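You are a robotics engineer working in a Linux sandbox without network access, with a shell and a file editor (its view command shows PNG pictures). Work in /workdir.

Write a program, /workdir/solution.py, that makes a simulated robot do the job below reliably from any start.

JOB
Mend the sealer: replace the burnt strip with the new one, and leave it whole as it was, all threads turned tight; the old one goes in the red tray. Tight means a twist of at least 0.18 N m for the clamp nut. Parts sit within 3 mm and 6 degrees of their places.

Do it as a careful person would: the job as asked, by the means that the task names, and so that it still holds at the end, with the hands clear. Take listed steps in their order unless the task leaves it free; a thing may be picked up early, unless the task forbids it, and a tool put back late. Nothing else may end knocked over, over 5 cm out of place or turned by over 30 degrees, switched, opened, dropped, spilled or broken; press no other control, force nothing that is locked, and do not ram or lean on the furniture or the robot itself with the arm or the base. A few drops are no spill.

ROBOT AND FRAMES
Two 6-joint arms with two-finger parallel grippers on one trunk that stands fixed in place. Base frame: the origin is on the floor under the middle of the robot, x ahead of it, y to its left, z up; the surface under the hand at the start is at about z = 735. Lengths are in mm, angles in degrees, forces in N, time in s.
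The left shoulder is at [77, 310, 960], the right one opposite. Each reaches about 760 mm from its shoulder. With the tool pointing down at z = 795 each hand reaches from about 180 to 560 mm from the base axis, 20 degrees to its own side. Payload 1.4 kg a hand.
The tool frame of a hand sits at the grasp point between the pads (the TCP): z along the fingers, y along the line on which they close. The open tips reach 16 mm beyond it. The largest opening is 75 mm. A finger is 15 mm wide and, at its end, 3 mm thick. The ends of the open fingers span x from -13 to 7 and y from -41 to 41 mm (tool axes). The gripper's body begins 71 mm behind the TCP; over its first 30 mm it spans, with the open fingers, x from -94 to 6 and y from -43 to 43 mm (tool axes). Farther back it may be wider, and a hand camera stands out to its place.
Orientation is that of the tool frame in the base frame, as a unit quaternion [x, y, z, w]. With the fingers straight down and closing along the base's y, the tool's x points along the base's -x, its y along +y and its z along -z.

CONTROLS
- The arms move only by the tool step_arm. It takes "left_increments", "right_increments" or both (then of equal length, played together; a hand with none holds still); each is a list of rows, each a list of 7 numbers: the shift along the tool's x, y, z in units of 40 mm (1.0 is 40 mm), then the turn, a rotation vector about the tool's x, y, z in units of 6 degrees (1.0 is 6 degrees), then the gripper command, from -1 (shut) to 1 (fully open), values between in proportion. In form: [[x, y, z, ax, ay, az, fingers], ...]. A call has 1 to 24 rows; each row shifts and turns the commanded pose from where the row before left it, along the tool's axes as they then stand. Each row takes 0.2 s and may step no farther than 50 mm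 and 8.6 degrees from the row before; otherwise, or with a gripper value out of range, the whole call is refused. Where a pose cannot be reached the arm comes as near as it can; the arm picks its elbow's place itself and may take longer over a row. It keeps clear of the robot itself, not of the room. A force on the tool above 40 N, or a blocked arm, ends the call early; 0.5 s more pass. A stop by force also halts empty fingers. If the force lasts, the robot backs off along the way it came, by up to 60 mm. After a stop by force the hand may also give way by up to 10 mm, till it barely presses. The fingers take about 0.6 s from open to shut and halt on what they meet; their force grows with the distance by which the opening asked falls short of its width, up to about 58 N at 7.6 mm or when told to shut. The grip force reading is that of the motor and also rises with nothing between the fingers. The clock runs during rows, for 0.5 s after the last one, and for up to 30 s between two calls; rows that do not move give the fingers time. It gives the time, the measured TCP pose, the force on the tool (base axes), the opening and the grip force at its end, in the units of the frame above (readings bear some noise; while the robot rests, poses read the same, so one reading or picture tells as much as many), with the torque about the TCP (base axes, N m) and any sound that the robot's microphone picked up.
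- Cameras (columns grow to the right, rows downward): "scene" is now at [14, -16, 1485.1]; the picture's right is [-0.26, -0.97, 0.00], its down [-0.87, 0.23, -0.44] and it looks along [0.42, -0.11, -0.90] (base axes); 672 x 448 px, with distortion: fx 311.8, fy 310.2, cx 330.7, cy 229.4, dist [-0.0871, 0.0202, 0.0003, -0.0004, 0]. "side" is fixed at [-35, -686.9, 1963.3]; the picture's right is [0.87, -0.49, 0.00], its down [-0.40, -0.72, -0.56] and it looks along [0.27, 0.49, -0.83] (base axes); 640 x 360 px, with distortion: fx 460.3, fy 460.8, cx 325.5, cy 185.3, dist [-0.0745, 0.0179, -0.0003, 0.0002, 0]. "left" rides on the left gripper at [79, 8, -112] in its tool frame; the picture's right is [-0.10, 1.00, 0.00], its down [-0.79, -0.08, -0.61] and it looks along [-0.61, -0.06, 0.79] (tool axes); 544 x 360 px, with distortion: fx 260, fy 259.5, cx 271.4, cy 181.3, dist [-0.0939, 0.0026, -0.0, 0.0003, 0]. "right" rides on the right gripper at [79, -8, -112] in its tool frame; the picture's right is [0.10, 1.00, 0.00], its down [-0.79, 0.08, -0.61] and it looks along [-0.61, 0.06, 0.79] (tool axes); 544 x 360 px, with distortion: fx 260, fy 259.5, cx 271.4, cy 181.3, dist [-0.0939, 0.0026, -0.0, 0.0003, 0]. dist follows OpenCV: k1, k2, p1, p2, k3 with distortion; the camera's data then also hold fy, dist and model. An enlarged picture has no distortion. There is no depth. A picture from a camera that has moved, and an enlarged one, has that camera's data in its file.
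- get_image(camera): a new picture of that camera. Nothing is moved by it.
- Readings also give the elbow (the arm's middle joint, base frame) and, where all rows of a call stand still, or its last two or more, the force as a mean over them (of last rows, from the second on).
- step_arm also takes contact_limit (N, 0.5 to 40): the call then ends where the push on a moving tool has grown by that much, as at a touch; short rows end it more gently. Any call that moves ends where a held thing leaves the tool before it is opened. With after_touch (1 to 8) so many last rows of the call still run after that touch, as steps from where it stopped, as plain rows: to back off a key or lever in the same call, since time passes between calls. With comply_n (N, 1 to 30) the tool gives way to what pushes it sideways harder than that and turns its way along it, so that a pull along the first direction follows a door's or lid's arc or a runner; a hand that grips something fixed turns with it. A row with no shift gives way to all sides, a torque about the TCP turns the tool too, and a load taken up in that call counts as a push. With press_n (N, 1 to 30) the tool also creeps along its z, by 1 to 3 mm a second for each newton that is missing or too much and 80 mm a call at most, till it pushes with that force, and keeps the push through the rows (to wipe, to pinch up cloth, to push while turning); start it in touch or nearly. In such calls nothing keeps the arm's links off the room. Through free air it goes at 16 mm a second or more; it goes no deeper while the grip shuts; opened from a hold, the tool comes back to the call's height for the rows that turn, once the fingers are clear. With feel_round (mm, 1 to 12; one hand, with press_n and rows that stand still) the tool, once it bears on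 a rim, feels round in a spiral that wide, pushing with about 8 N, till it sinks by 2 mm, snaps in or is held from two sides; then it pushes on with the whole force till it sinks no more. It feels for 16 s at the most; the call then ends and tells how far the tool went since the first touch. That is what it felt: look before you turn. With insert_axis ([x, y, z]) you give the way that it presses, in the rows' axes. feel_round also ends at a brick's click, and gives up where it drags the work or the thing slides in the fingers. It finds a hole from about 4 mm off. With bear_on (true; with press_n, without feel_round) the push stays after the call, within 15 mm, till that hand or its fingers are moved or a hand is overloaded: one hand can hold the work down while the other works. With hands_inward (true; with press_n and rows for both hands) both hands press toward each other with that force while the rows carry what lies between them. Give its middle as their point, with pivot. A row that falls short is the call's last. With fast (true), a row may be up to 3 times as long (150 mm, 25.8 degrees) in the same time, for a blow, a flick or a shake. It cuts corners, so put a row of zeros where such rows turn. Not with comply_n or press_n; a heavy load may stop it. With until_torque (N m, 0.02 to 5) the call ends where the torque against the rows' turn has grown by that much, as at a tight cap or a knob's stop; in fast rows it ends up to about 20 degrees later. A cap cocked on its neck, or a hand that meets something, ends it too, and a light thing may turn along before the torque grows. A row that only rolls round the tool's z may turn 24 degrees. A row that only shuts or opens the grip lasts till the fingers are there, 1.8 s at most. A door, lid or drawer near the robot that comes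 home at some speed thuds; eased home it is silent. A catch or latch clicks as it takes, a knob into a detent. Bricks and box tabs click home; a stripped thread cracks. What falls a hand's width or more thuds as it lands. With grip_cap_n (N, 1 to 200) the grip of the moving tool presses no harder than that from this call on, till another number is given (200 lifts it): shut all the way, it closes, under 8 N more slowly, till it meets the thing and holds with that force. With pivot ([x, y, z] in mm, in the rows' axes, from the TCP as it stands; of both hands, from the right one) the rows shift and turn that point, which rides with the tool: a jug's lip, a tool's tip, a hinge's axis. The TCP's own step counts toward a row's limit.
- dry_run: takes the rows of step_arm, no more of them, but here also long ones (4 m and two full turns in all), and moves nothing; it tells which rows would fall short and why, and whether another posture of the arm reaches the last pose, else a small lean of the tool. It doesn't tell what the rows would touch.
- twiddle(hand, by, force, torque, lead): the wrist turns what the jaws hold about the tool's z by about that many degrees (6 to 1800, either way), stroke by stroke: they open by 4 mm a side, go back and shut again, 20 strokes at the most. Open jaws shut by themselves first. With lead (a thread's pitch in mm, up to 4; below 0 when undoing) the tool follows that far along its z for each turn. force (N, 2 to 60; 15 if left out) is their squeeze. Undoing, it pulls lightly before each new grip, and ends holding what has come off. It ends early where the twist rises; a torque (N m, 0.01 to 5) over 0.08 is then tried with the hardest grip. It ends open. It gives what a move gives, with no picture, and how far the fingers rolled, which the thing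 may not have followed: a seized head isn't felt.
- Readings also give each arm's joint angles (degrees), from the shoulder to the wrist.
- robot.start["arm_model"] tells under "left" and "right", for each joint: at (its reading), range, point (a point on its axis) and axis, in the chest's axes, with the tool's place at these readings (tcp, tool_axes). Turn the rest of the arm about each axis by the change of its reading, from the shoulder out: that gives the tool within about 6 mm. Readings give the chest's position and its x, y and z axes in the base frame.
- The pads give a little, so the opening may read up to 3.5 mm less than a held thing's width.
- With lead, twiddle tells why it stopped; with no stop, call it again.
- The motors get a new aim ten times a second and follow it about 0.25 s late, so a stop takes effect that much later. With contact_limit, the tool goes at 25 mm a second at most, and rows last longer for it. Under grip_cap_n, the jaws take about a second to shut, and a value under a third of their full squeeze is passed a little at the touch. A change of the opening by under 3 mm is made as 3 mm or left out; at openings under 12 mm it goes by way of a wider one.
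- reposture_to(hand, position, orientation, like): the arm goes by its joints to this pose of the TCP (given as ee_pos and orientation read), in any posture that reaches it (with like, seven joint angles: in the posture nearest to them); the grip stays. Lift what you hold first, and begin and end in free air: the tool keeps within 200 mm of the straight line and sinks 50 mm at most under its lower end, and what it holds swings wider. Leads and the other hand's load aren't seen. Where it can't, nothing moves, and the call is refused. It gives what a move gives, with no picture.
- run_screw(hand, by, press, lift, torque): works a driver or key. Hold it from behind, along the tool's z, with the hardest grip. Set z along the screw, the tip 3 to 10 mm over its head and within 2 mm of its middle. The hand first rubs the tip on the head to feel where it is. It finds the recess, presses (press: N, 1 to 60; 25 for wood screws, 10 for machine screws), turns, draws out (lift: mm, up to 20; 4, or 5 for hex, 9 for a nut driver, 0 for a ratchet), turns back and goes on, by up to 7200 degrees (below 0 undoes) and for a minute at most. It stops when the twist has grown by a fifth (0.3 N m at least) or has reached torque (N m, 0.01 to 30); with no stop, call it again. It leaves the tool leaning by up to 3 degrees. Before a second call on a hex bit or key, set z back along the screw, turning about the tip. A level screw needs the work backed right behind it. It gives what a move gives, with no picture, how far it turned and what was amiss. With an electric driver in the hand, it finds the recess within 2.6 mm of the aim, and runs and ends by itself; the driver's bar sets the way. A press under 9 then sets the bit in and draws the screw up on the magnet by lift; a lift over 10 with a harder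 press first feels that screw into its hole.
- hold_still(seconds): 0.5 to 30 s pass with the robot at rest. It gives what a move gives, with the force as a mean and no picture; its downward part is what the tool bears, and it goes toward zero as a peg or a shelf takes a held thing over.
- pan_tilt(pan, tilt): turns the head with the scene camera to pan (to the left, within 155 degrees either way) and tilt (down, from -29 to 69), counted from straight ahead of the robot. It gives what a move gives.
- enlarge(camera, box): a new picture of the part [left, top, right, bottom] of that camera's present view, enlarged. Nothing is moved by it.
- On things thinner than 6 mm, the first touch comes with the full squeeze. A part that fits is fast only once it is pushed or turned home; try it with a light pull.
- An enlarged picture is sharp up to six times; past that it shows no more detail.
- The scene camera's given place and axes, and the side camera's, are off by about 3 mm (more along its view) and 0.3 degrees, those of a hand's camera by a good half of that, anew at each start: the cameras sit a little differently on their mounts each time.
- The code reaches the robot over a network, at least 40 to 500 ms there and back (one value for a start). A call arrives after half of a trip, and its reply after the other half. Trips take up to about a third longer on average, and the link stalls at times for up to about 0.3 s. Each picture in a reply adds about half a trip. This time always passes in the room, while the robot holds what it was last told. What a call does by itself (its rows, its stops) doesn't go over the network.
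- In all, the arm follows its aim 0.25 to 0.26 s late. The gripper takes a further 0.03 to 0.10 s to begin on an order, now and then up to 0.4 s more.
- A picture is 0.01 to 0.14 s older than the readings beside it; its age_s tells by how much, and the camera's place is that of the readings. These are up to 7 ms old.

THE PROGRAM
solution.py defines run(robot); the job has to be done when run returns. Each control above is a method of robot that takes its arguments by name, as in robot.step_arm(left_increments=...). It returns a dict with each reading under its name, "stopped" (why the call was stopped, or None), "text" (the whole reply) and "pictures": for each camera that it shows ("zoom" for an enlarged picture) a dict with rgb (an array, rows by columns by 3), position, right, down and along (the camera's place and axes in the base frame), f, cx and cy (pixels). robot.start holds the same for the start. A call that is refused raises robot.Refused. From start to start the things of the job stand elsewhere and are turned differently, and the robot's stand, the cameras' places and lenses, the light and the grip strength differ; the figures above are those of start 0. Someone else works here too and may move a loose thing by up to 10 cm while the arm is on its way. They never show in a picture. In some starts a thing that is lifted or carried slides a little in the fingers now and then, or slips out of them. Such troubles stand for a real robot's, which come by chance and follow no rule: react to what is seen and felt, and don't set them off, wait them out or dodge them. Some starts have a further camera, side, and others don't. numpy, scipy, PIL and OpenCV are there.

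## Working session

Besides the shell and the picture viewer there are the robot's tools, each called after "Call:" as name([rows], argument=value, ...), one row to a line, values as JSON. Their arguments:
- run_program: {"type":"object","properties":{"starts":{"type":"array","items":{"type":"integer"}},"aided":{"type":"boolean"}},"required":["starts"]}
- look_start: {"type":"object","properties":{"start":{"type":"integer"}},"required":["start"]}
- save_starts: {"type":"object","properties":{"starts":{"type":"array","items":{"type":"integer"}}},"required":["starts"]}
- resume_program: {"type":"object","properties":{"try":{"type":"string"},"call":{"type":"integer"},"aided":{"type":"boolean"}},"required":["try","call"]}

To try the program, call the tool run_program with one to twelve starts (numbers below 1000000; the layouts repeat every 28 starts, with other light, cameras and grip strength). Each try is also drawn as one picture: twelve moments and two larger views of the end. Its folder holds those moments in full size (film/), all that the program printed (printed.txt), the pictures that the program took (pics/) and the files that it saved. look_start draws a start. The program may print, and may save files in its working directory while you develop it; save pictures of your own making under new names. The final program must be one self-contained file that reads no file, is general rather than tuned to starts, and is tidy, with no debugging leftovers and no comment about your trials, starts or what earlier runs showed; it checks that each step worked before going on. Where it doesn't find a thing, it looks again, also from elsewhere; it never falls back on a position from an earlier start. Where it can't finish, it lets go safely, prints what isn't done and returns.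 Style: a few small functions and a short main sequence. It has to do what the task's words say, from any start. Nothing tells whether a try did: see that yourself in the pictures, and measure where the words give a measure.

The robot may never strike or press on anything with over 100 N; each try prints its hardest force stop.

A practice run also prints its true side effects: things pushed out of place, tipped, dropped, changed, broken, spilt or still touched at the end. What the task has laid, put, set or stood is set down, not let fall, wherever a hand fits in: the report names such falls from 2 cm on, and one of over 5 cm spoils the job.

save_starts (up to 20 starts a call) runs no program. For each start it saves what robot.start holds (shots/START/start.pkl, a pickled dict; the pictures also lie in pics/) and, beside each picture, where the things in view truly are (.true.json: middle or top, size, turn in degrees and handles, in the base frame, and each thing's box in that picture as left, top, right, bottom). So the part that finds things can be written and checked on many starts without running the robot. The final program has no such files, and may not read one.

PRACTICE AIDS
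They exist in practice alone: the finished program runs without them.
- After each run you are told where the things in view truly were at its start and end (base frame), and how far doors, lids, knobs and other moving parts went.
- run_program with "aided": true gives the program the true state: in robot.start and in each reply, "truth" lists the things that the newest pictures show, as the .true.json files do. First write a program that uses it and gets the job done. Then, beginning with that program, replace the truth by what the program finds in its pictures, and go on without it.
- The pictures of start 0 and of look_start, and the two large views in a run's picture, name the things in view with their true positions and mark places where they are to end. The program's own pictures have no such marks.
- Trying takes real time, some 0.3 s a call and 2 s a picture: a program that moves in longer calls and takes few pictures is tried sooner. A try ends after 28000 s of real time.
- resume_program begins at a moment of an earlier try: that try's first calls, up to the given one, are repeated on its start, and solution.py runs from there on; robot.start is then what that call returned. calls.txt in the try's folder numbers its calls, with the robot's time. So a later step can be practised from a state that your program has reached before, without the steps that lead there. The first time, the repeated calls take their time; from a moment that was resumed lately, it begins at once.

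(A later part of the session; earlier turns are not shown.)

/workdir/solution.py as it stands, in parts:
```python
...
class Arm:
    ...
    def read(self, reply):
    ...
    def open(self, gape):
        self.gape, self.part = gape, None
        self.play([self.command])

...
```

View /workdir/tmp/z5241.png

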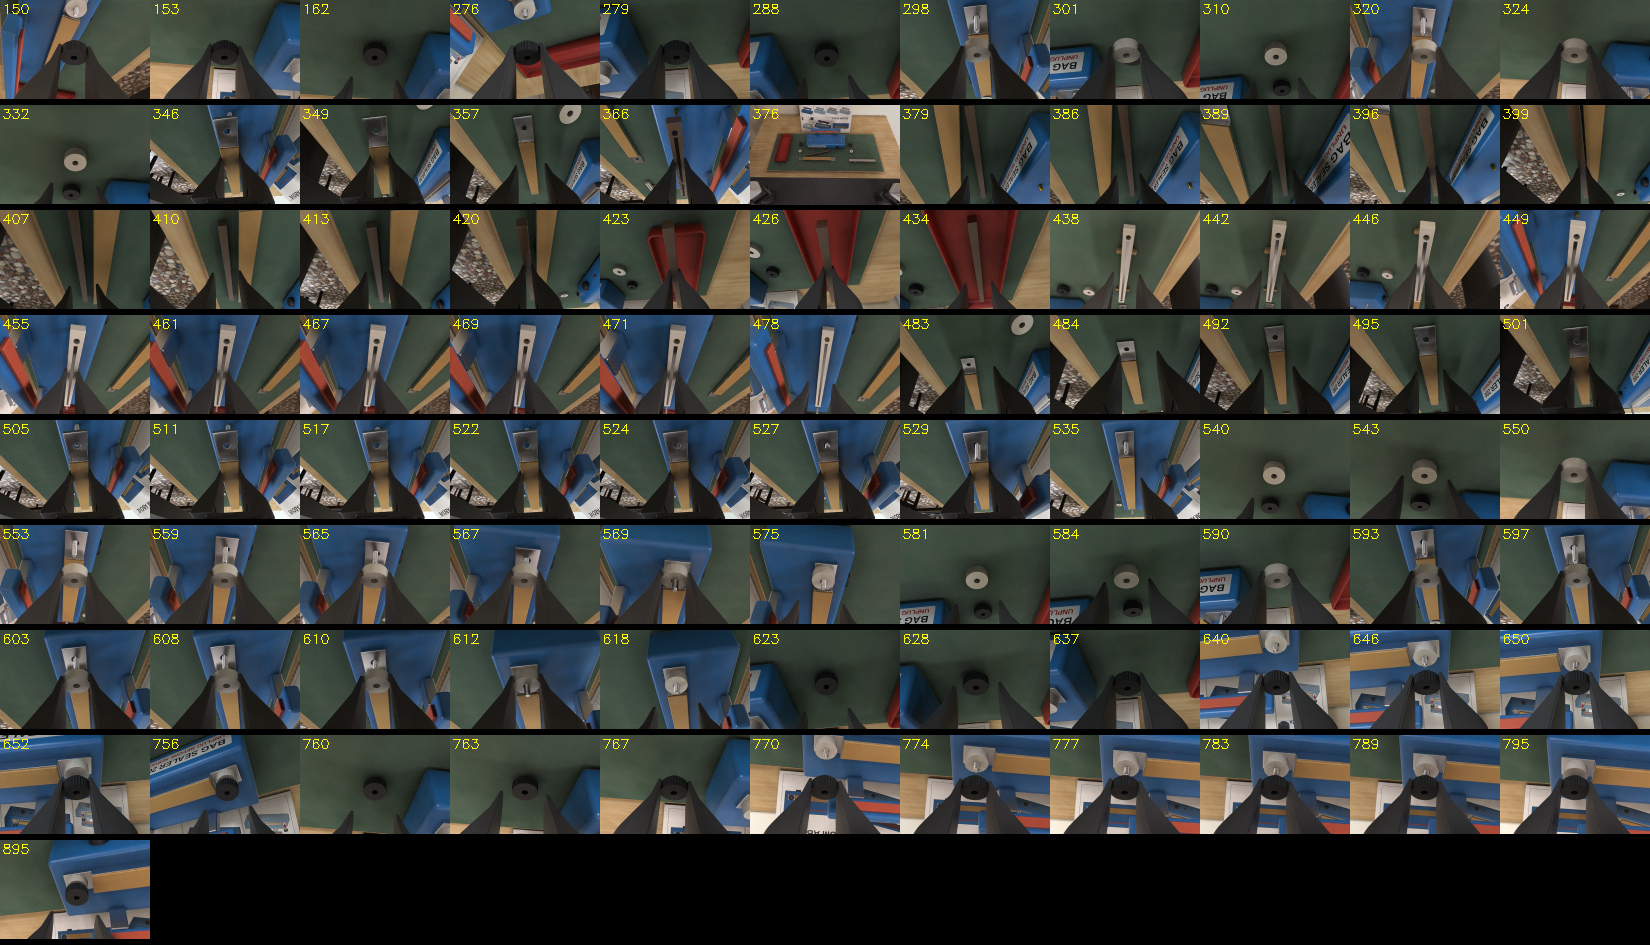

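View /workdir/tmp/z5209.png

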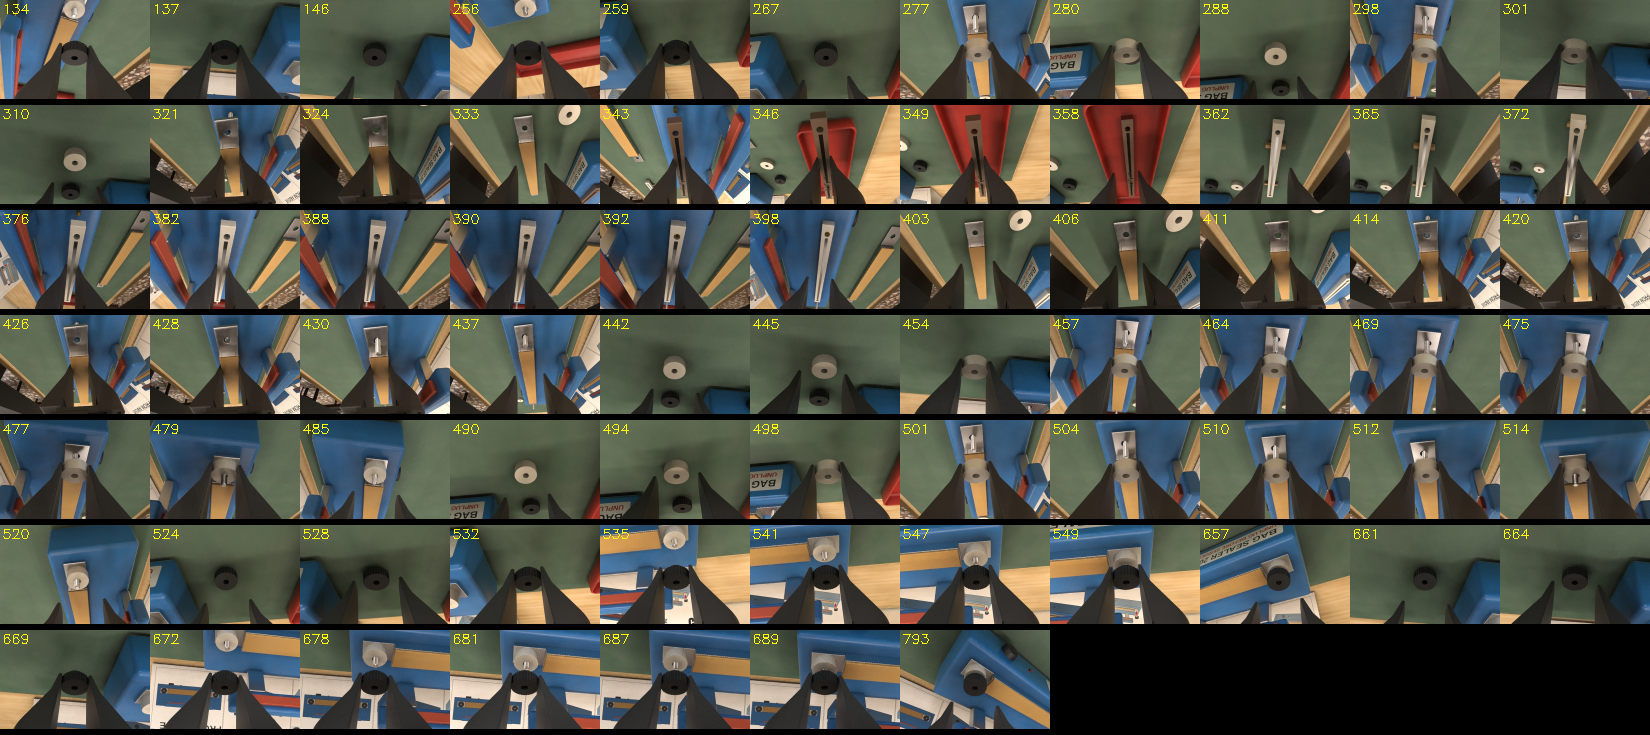

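View /workdir/tmp/z5105.png

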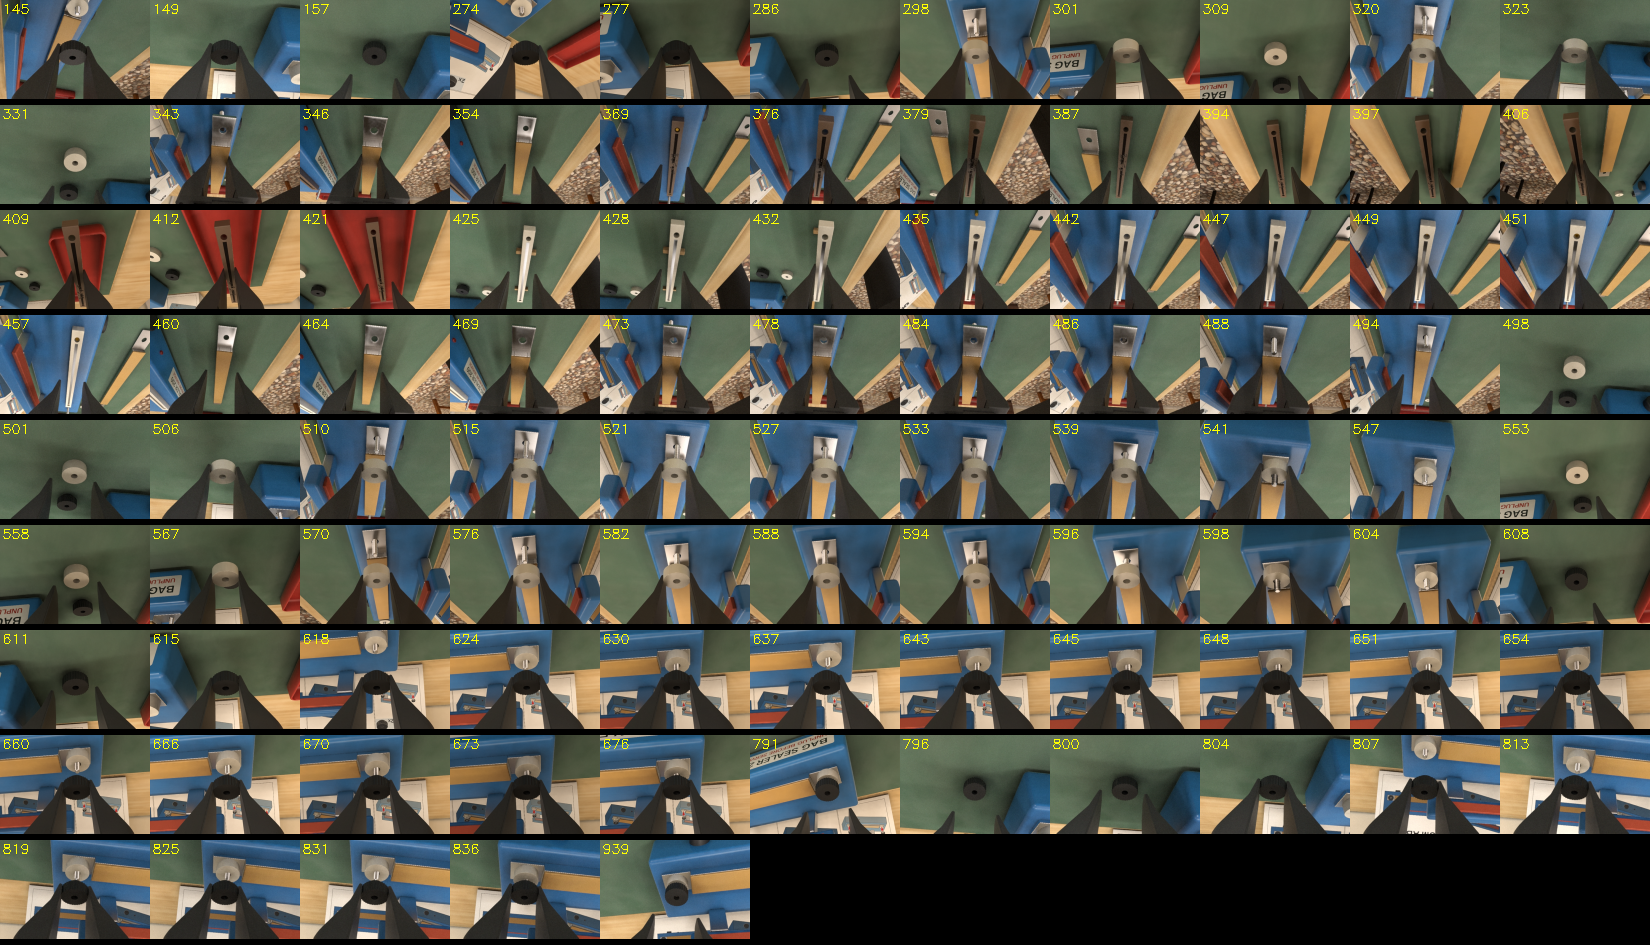

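View /workdir/tmp/z5275.png

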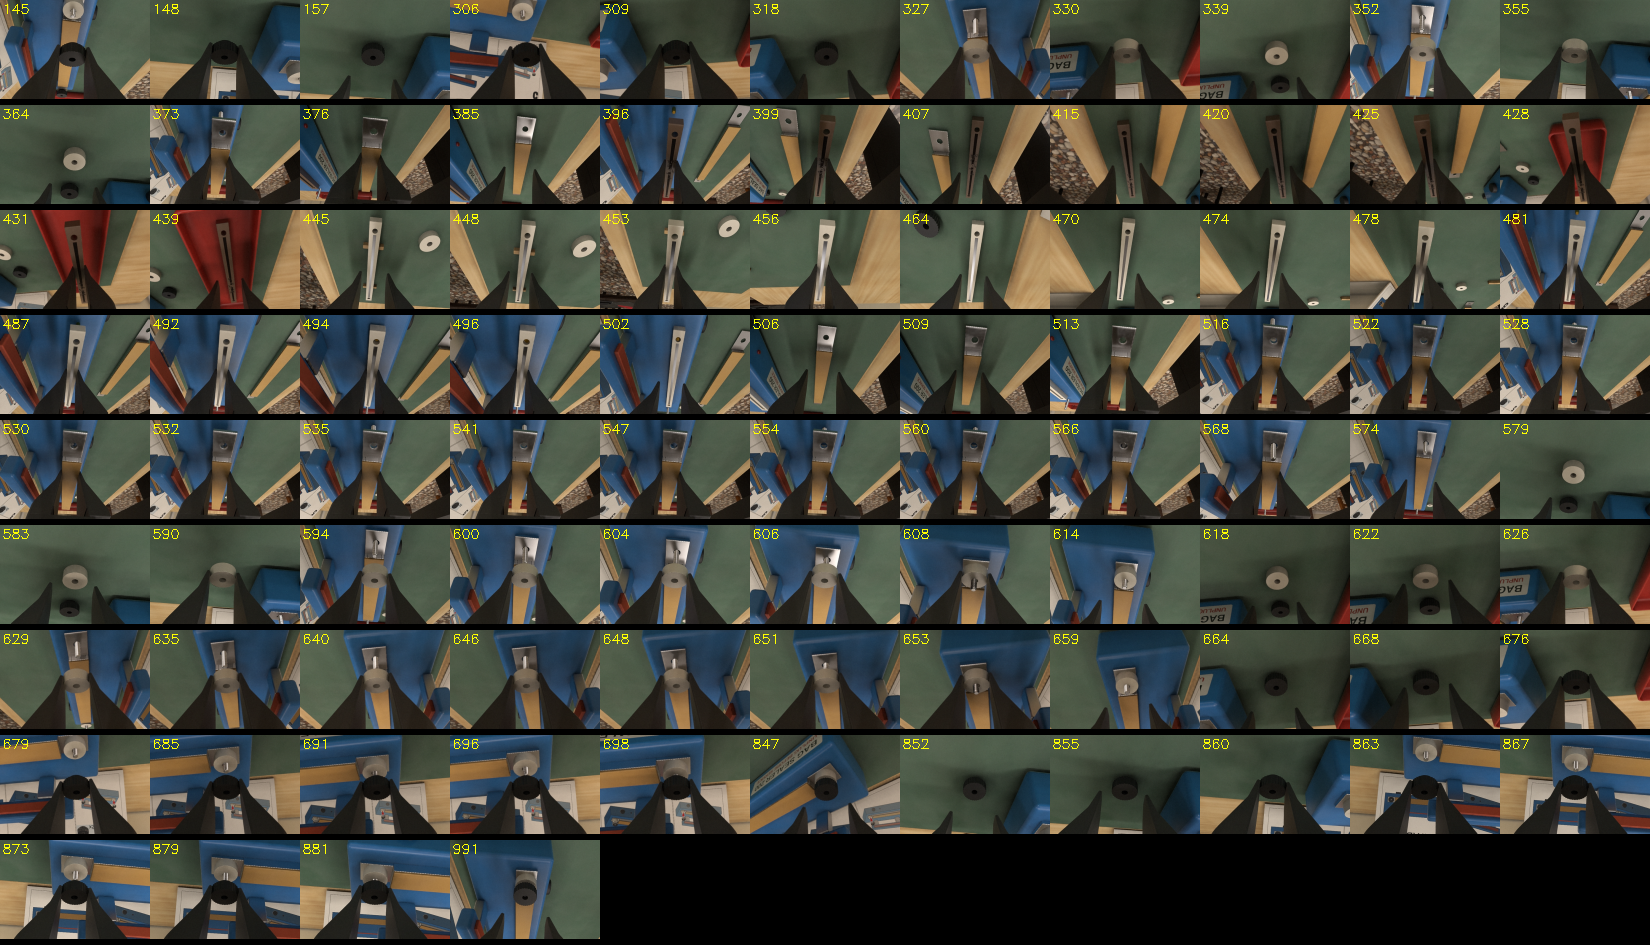

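View /workdir/tmp/z5310.png

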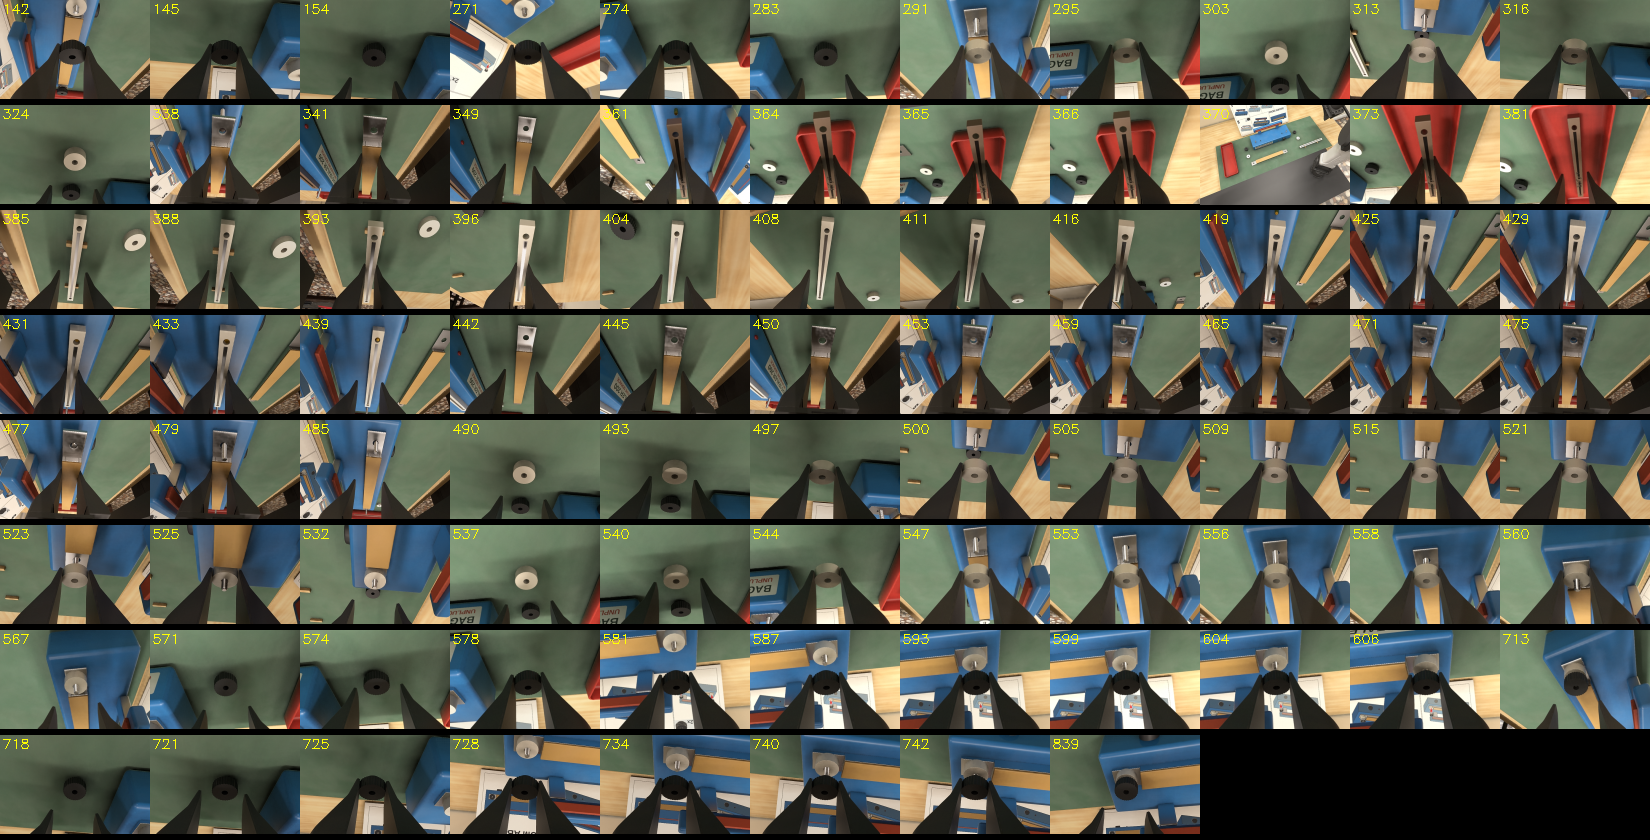

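View /workdir/tmp/z5341.png

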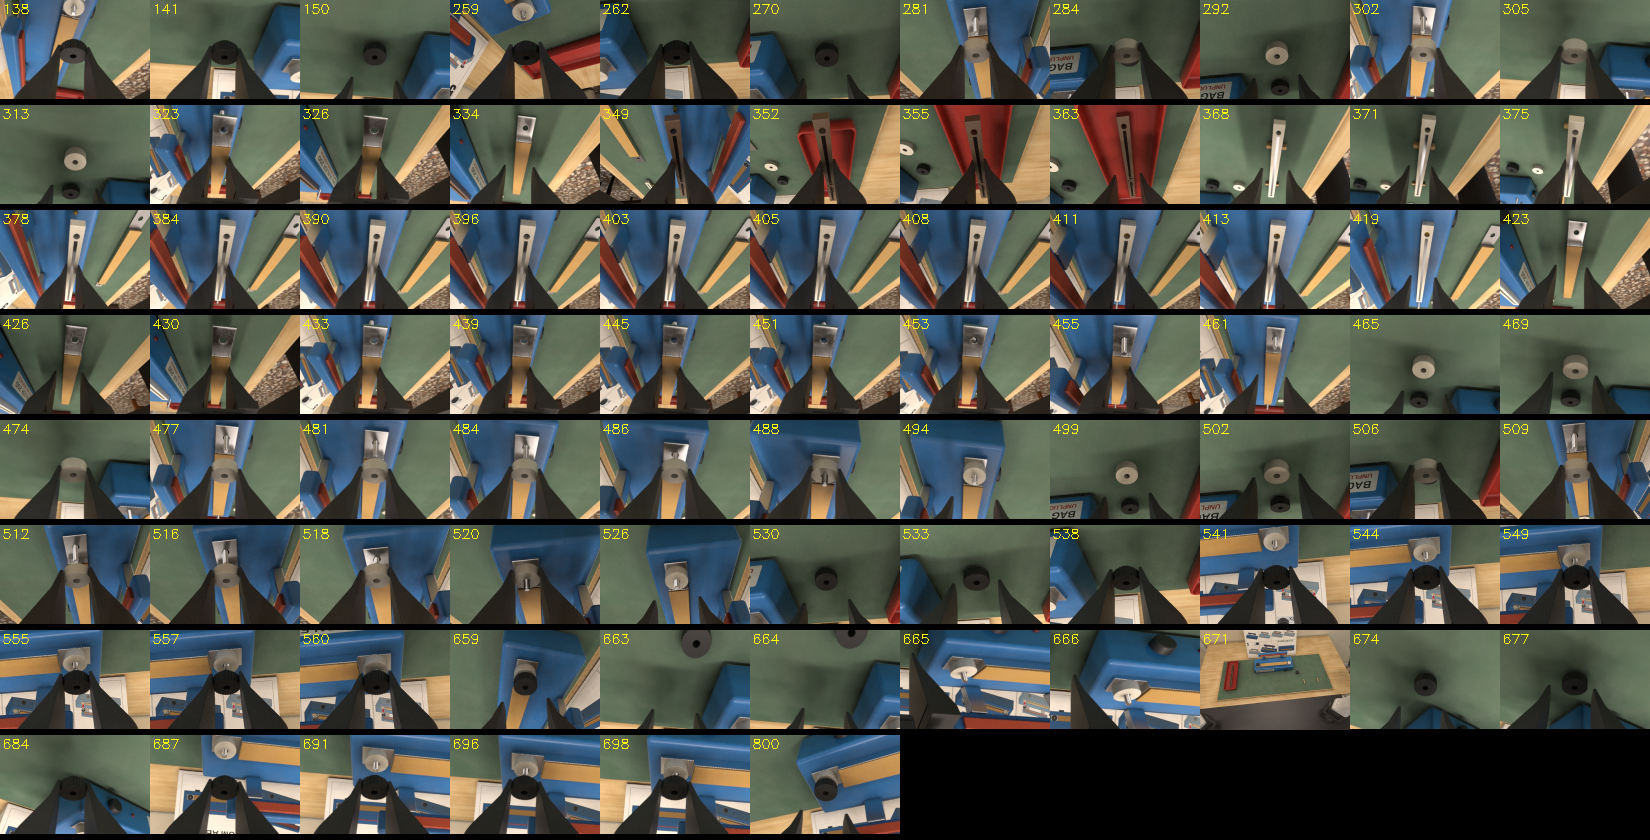

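View /workdir/tmp/z5014.png

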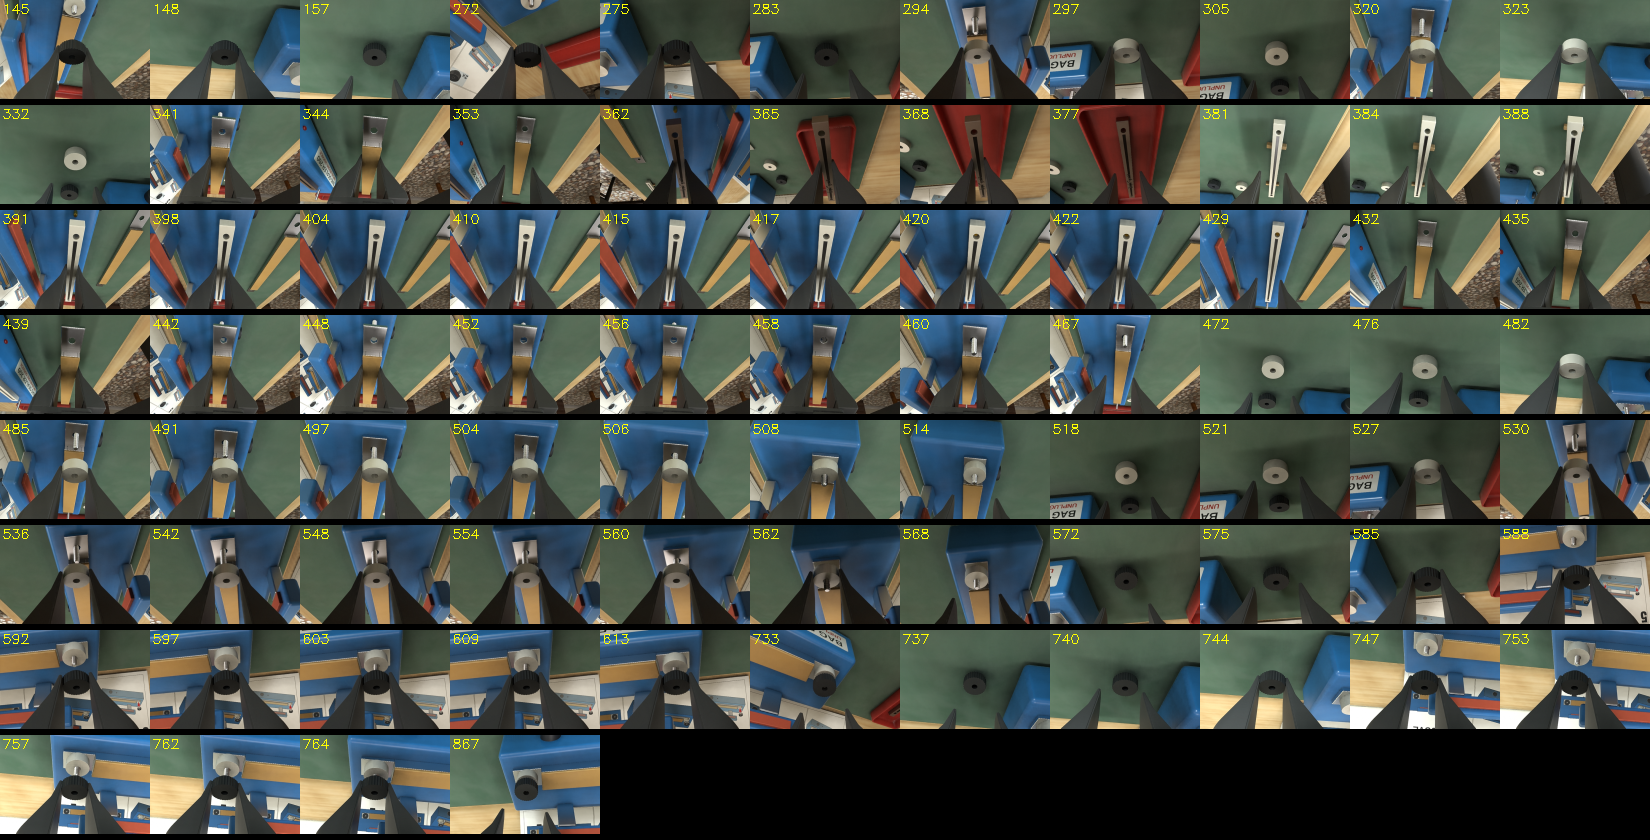

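View /workdir/tmp/z5046.png

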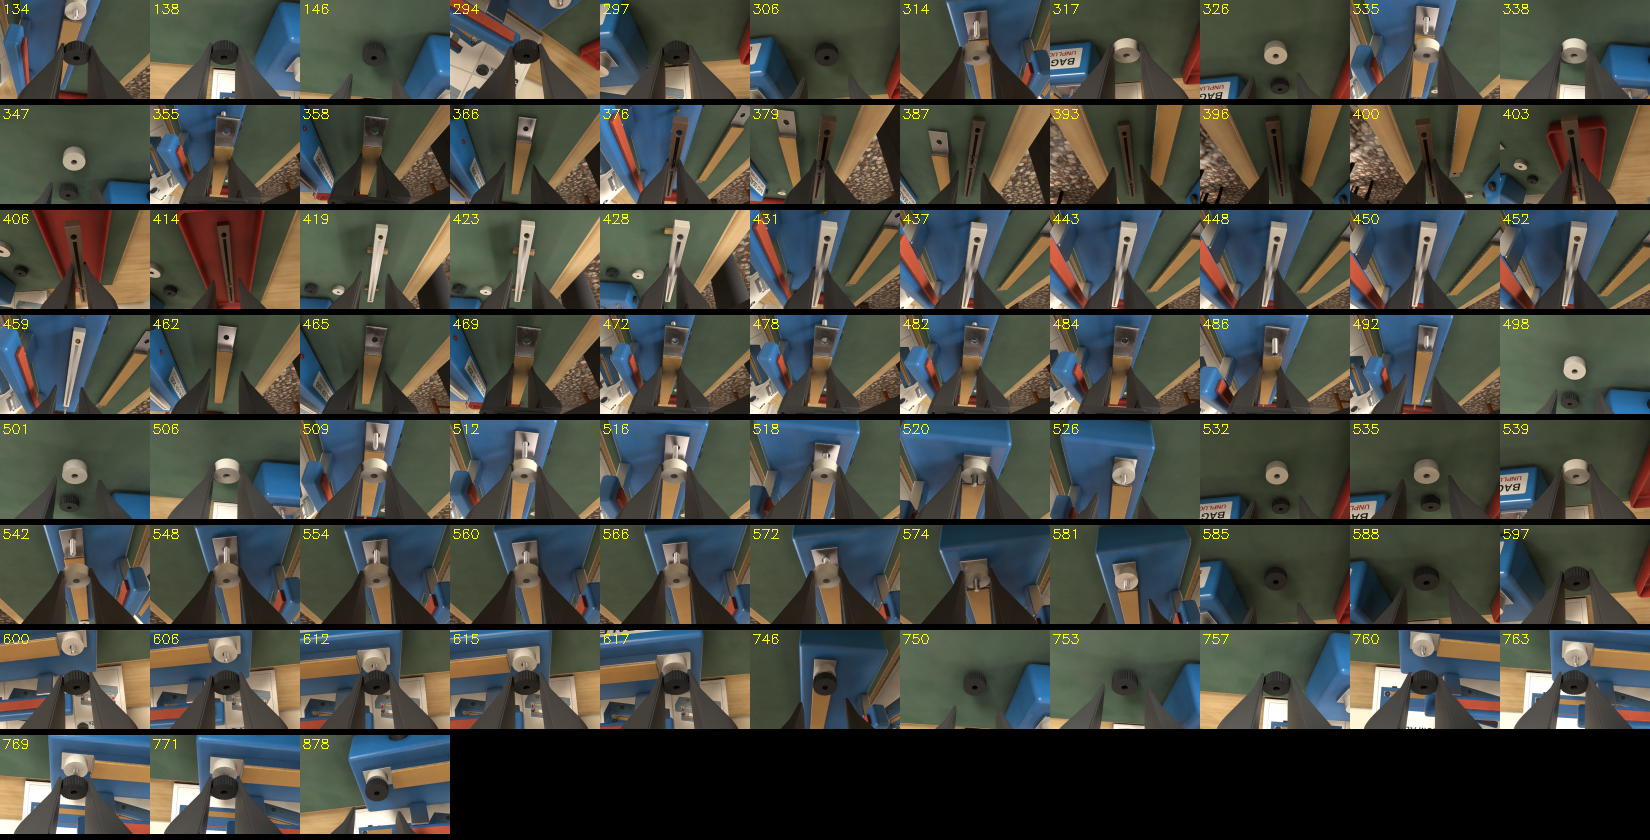

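View /workdir/tmp/z5076.png

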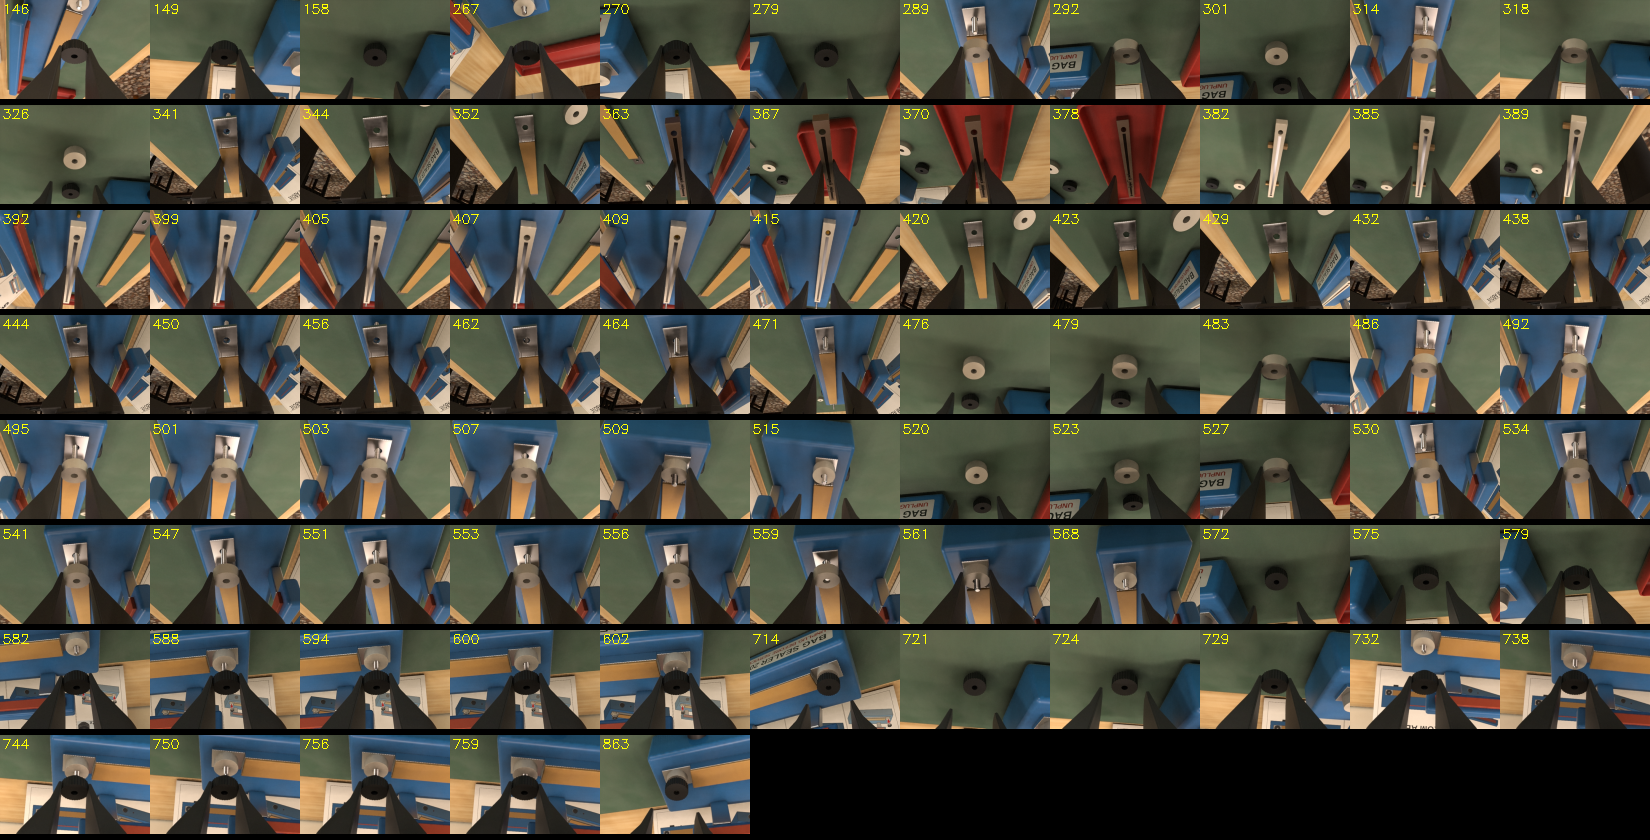

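View /workdir/tmp/z5137.png

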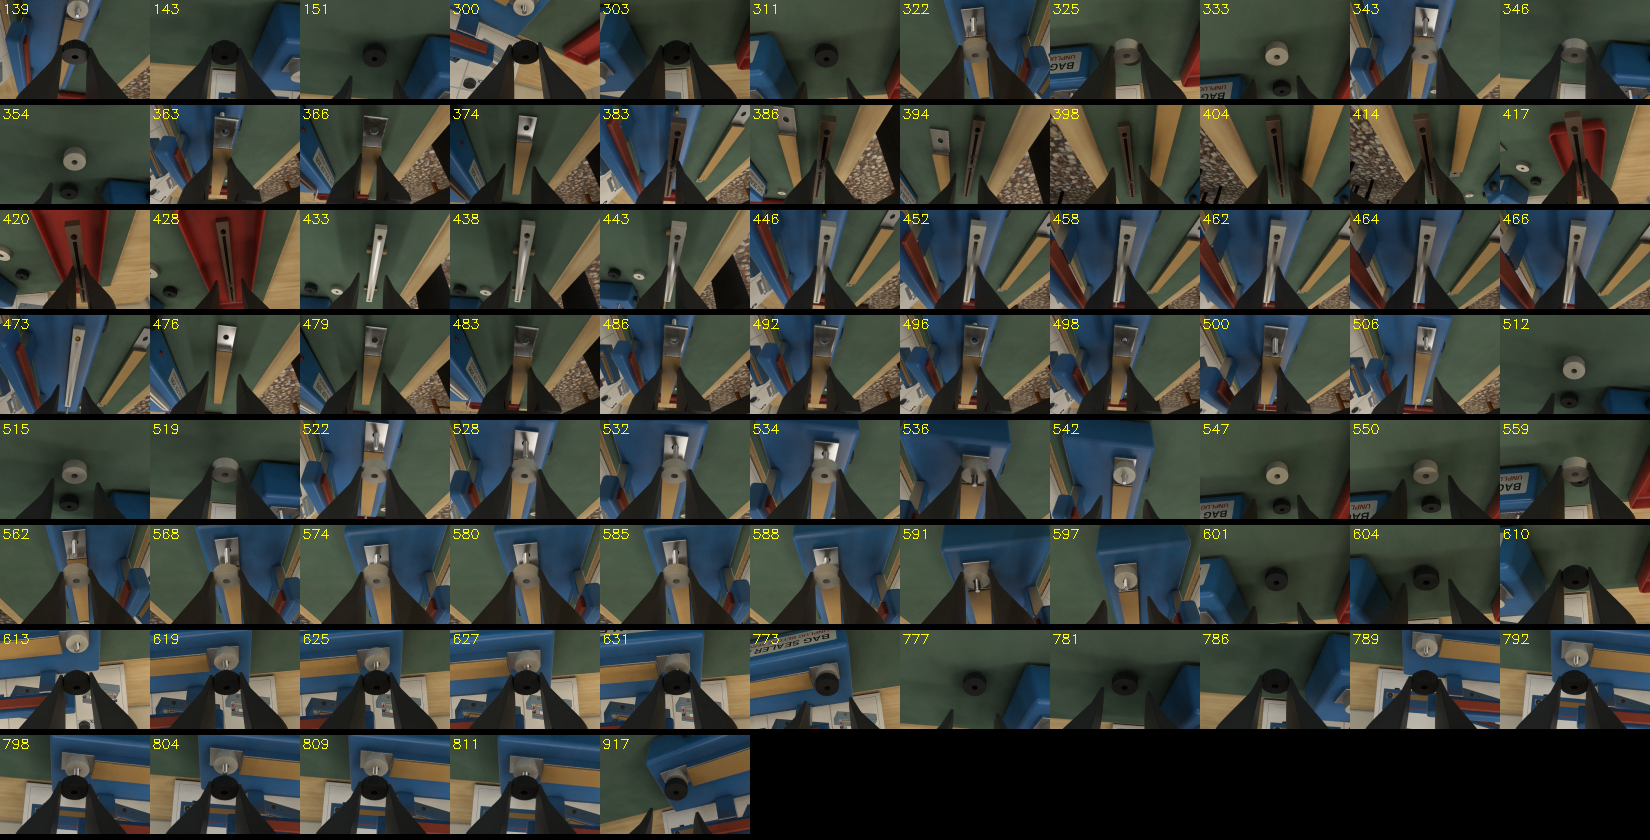

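View /workdir/tmp/z5167.png

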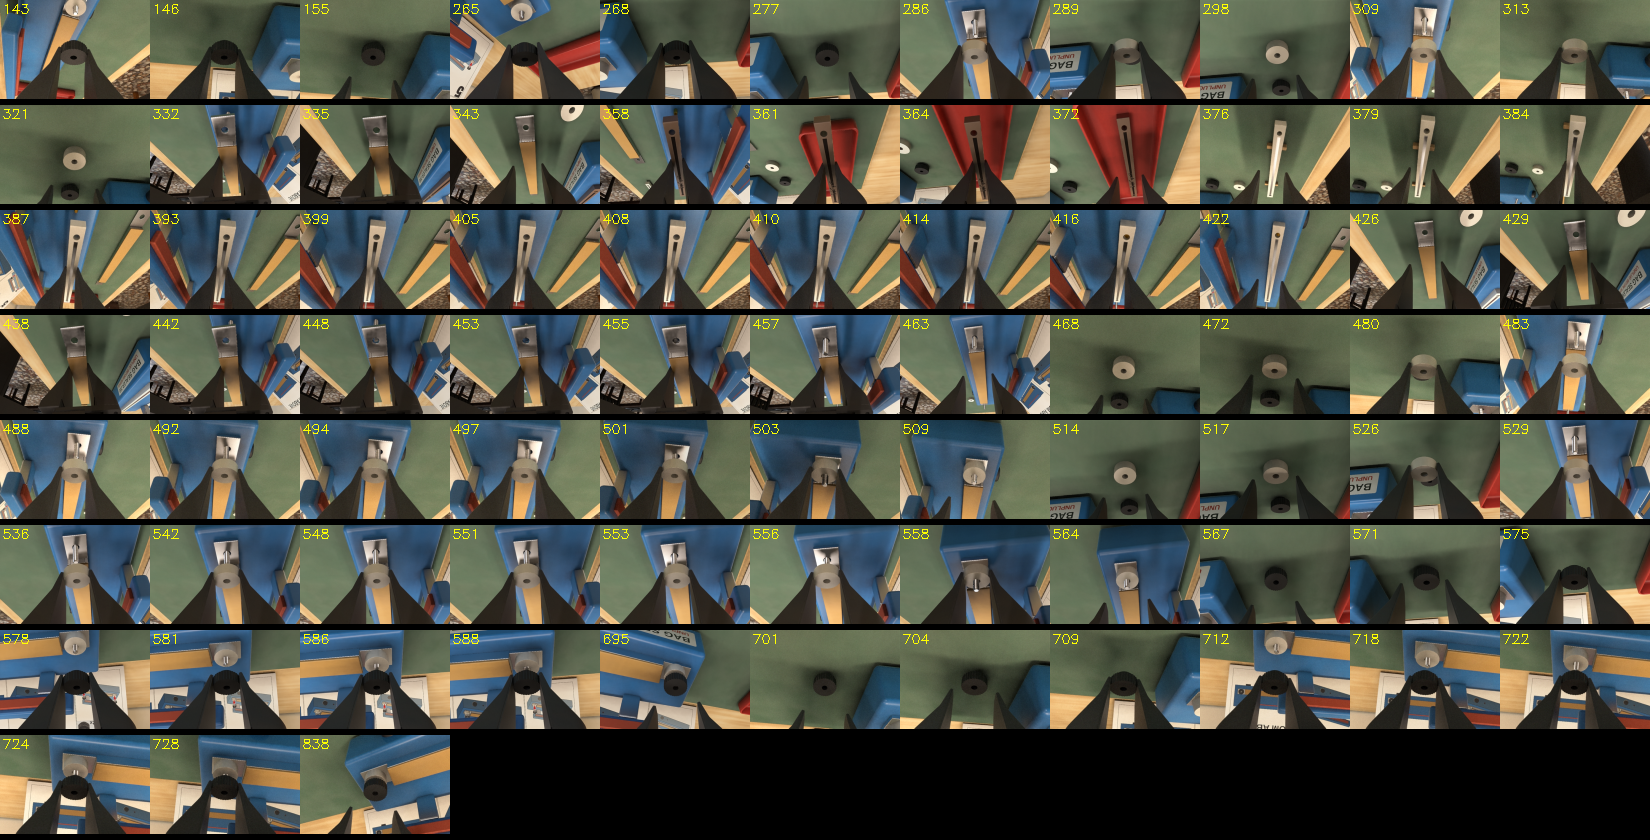

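View /workdir/tmp/z5202.png

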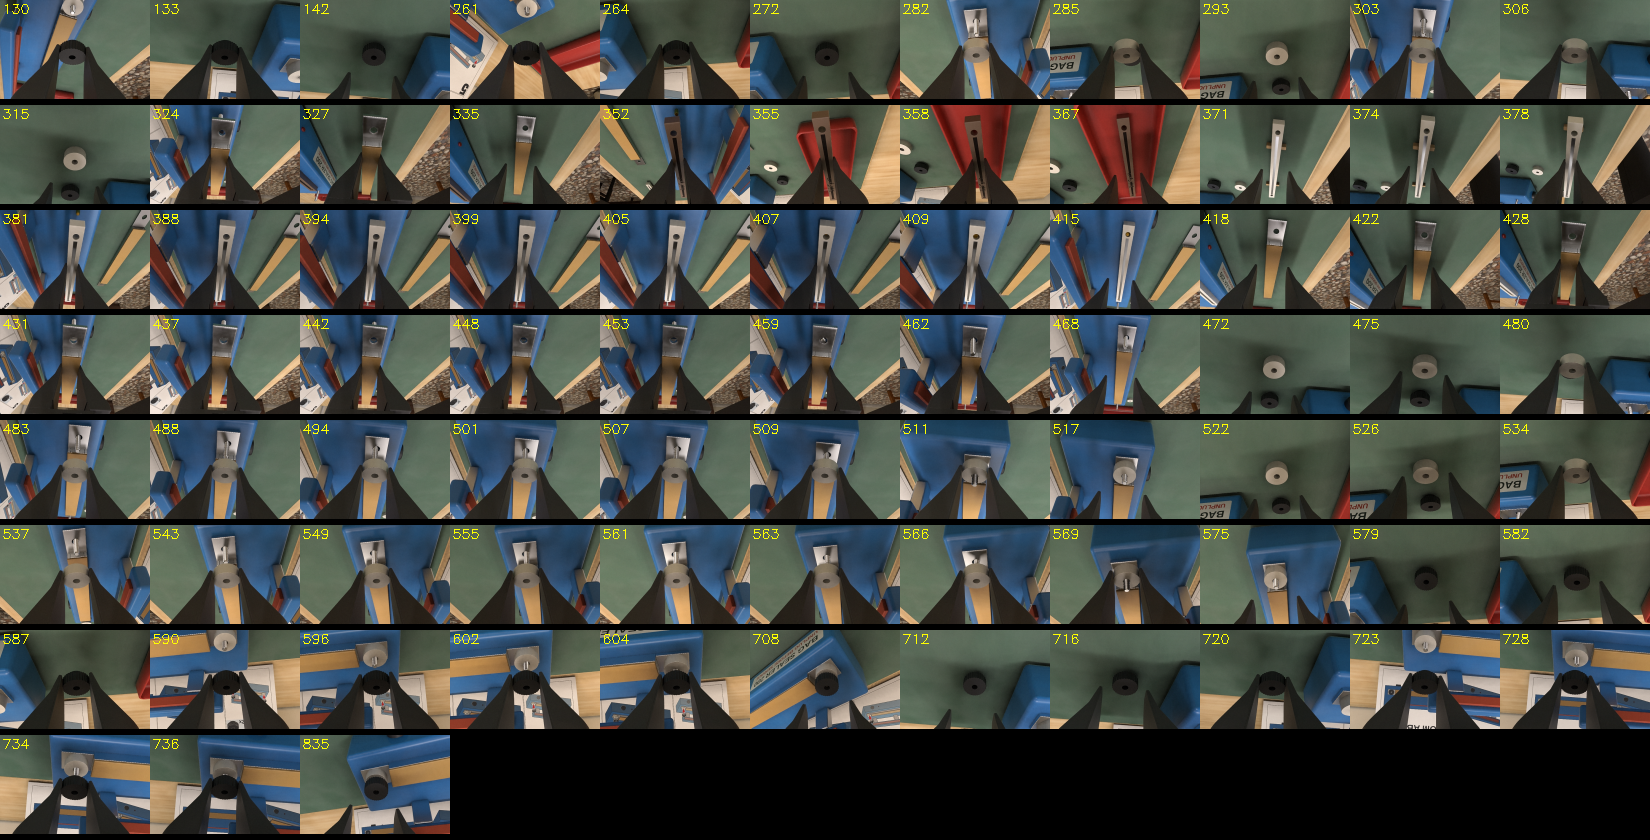

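```bash
cd /workdir && cmp solution.py final_064.py && echo identical && python3 -c "import ast;ast.parse(open('solution.py').read());print('parses')" && wc -l solution.py && grep -nE "open\(|imread|imwrite|pickle|np\.load|truth|\.json" solution.py; grep -nE "^(import|from) " solution.py; tail -n 45 solution.py
```

```text
identical
parses
1373 solution.py
686:    def open(self, gape):
1062:    arm.open(part.gape)
1103:        arm.open(nut.gape)
1182:    arm.open(arm.opening + 14)
1263:        arm.open(nut.gape)
1285:        arm.open(max(arm.opening, 42))
8:import itertools
10:import cv2
11:import numpy as np
12:from numpy.linalg import inv, norm
13:from scipy.ndimage import gaussian_filter1d
14:from scipy.spatial.transform import Rotation
                bench.rest(busy.pop(0))
            if advance(bench, part, where):
                return
        except Mishap as mishap:
            part.seated, part.upset = False, True
            busy = [arm for arm in bench.arms if arm.part or not arm.resting()]
    raise Failed(f'the {name} could not be brought to its place')


def take_stock(bench):
    """Finds the sealer, the new strip on its rests, and the tray."""
    strip = bench.parts['new strip']
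    bench.survey(strip)
    bench.parts['left rest'].pose, bench.parts['right rest'].pose = strip.pose @ at(50), strip.pose @ at(-50)
    strip.pose = raised(strip.pose, 8)
    bench.survey(bench.parts['tray'])


def leave(bench):
    """Frees both hands and takes them clear of the work."""
    for arm in bench.arms:
        try:
            if arm.gape == 0:
                let_go(bench, arm)
            bench.rest(arm)
        except (Mishap, Failed, bench.robot.Refused) as trouble:
            print(f'The {arm.side} hand is not back at rest: {trouble}.')


STEPS = [('right nut', 'mat'), ('left nut', 'mat'), ('left collar', 'mat'), ('right collar', 'mat'),
         ('cover', 'mat'), ('burnt strip', 'tray'), ('new strip', 'seat'), ('cover', 'seat'),
         ('right collar', 'seat'), ('left collar', 'seat'), ('left nut', 'seat'), ('right nut', 'seat')]


def run(robot):
    bench, steps = Bench(robot), list(STEPS)
    try:
        take_stock(bench)
        while steps:
            move(bench, *steps[0])
            steps.pop(0)
    except (Mishap, Failed, robot.Refused) as trouble:
        print(f'Stopped: {trouble}. Not done:', ', '.join(f'{name} to {where}' for name, where in steps))
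    finally:
        leave(bench)
```

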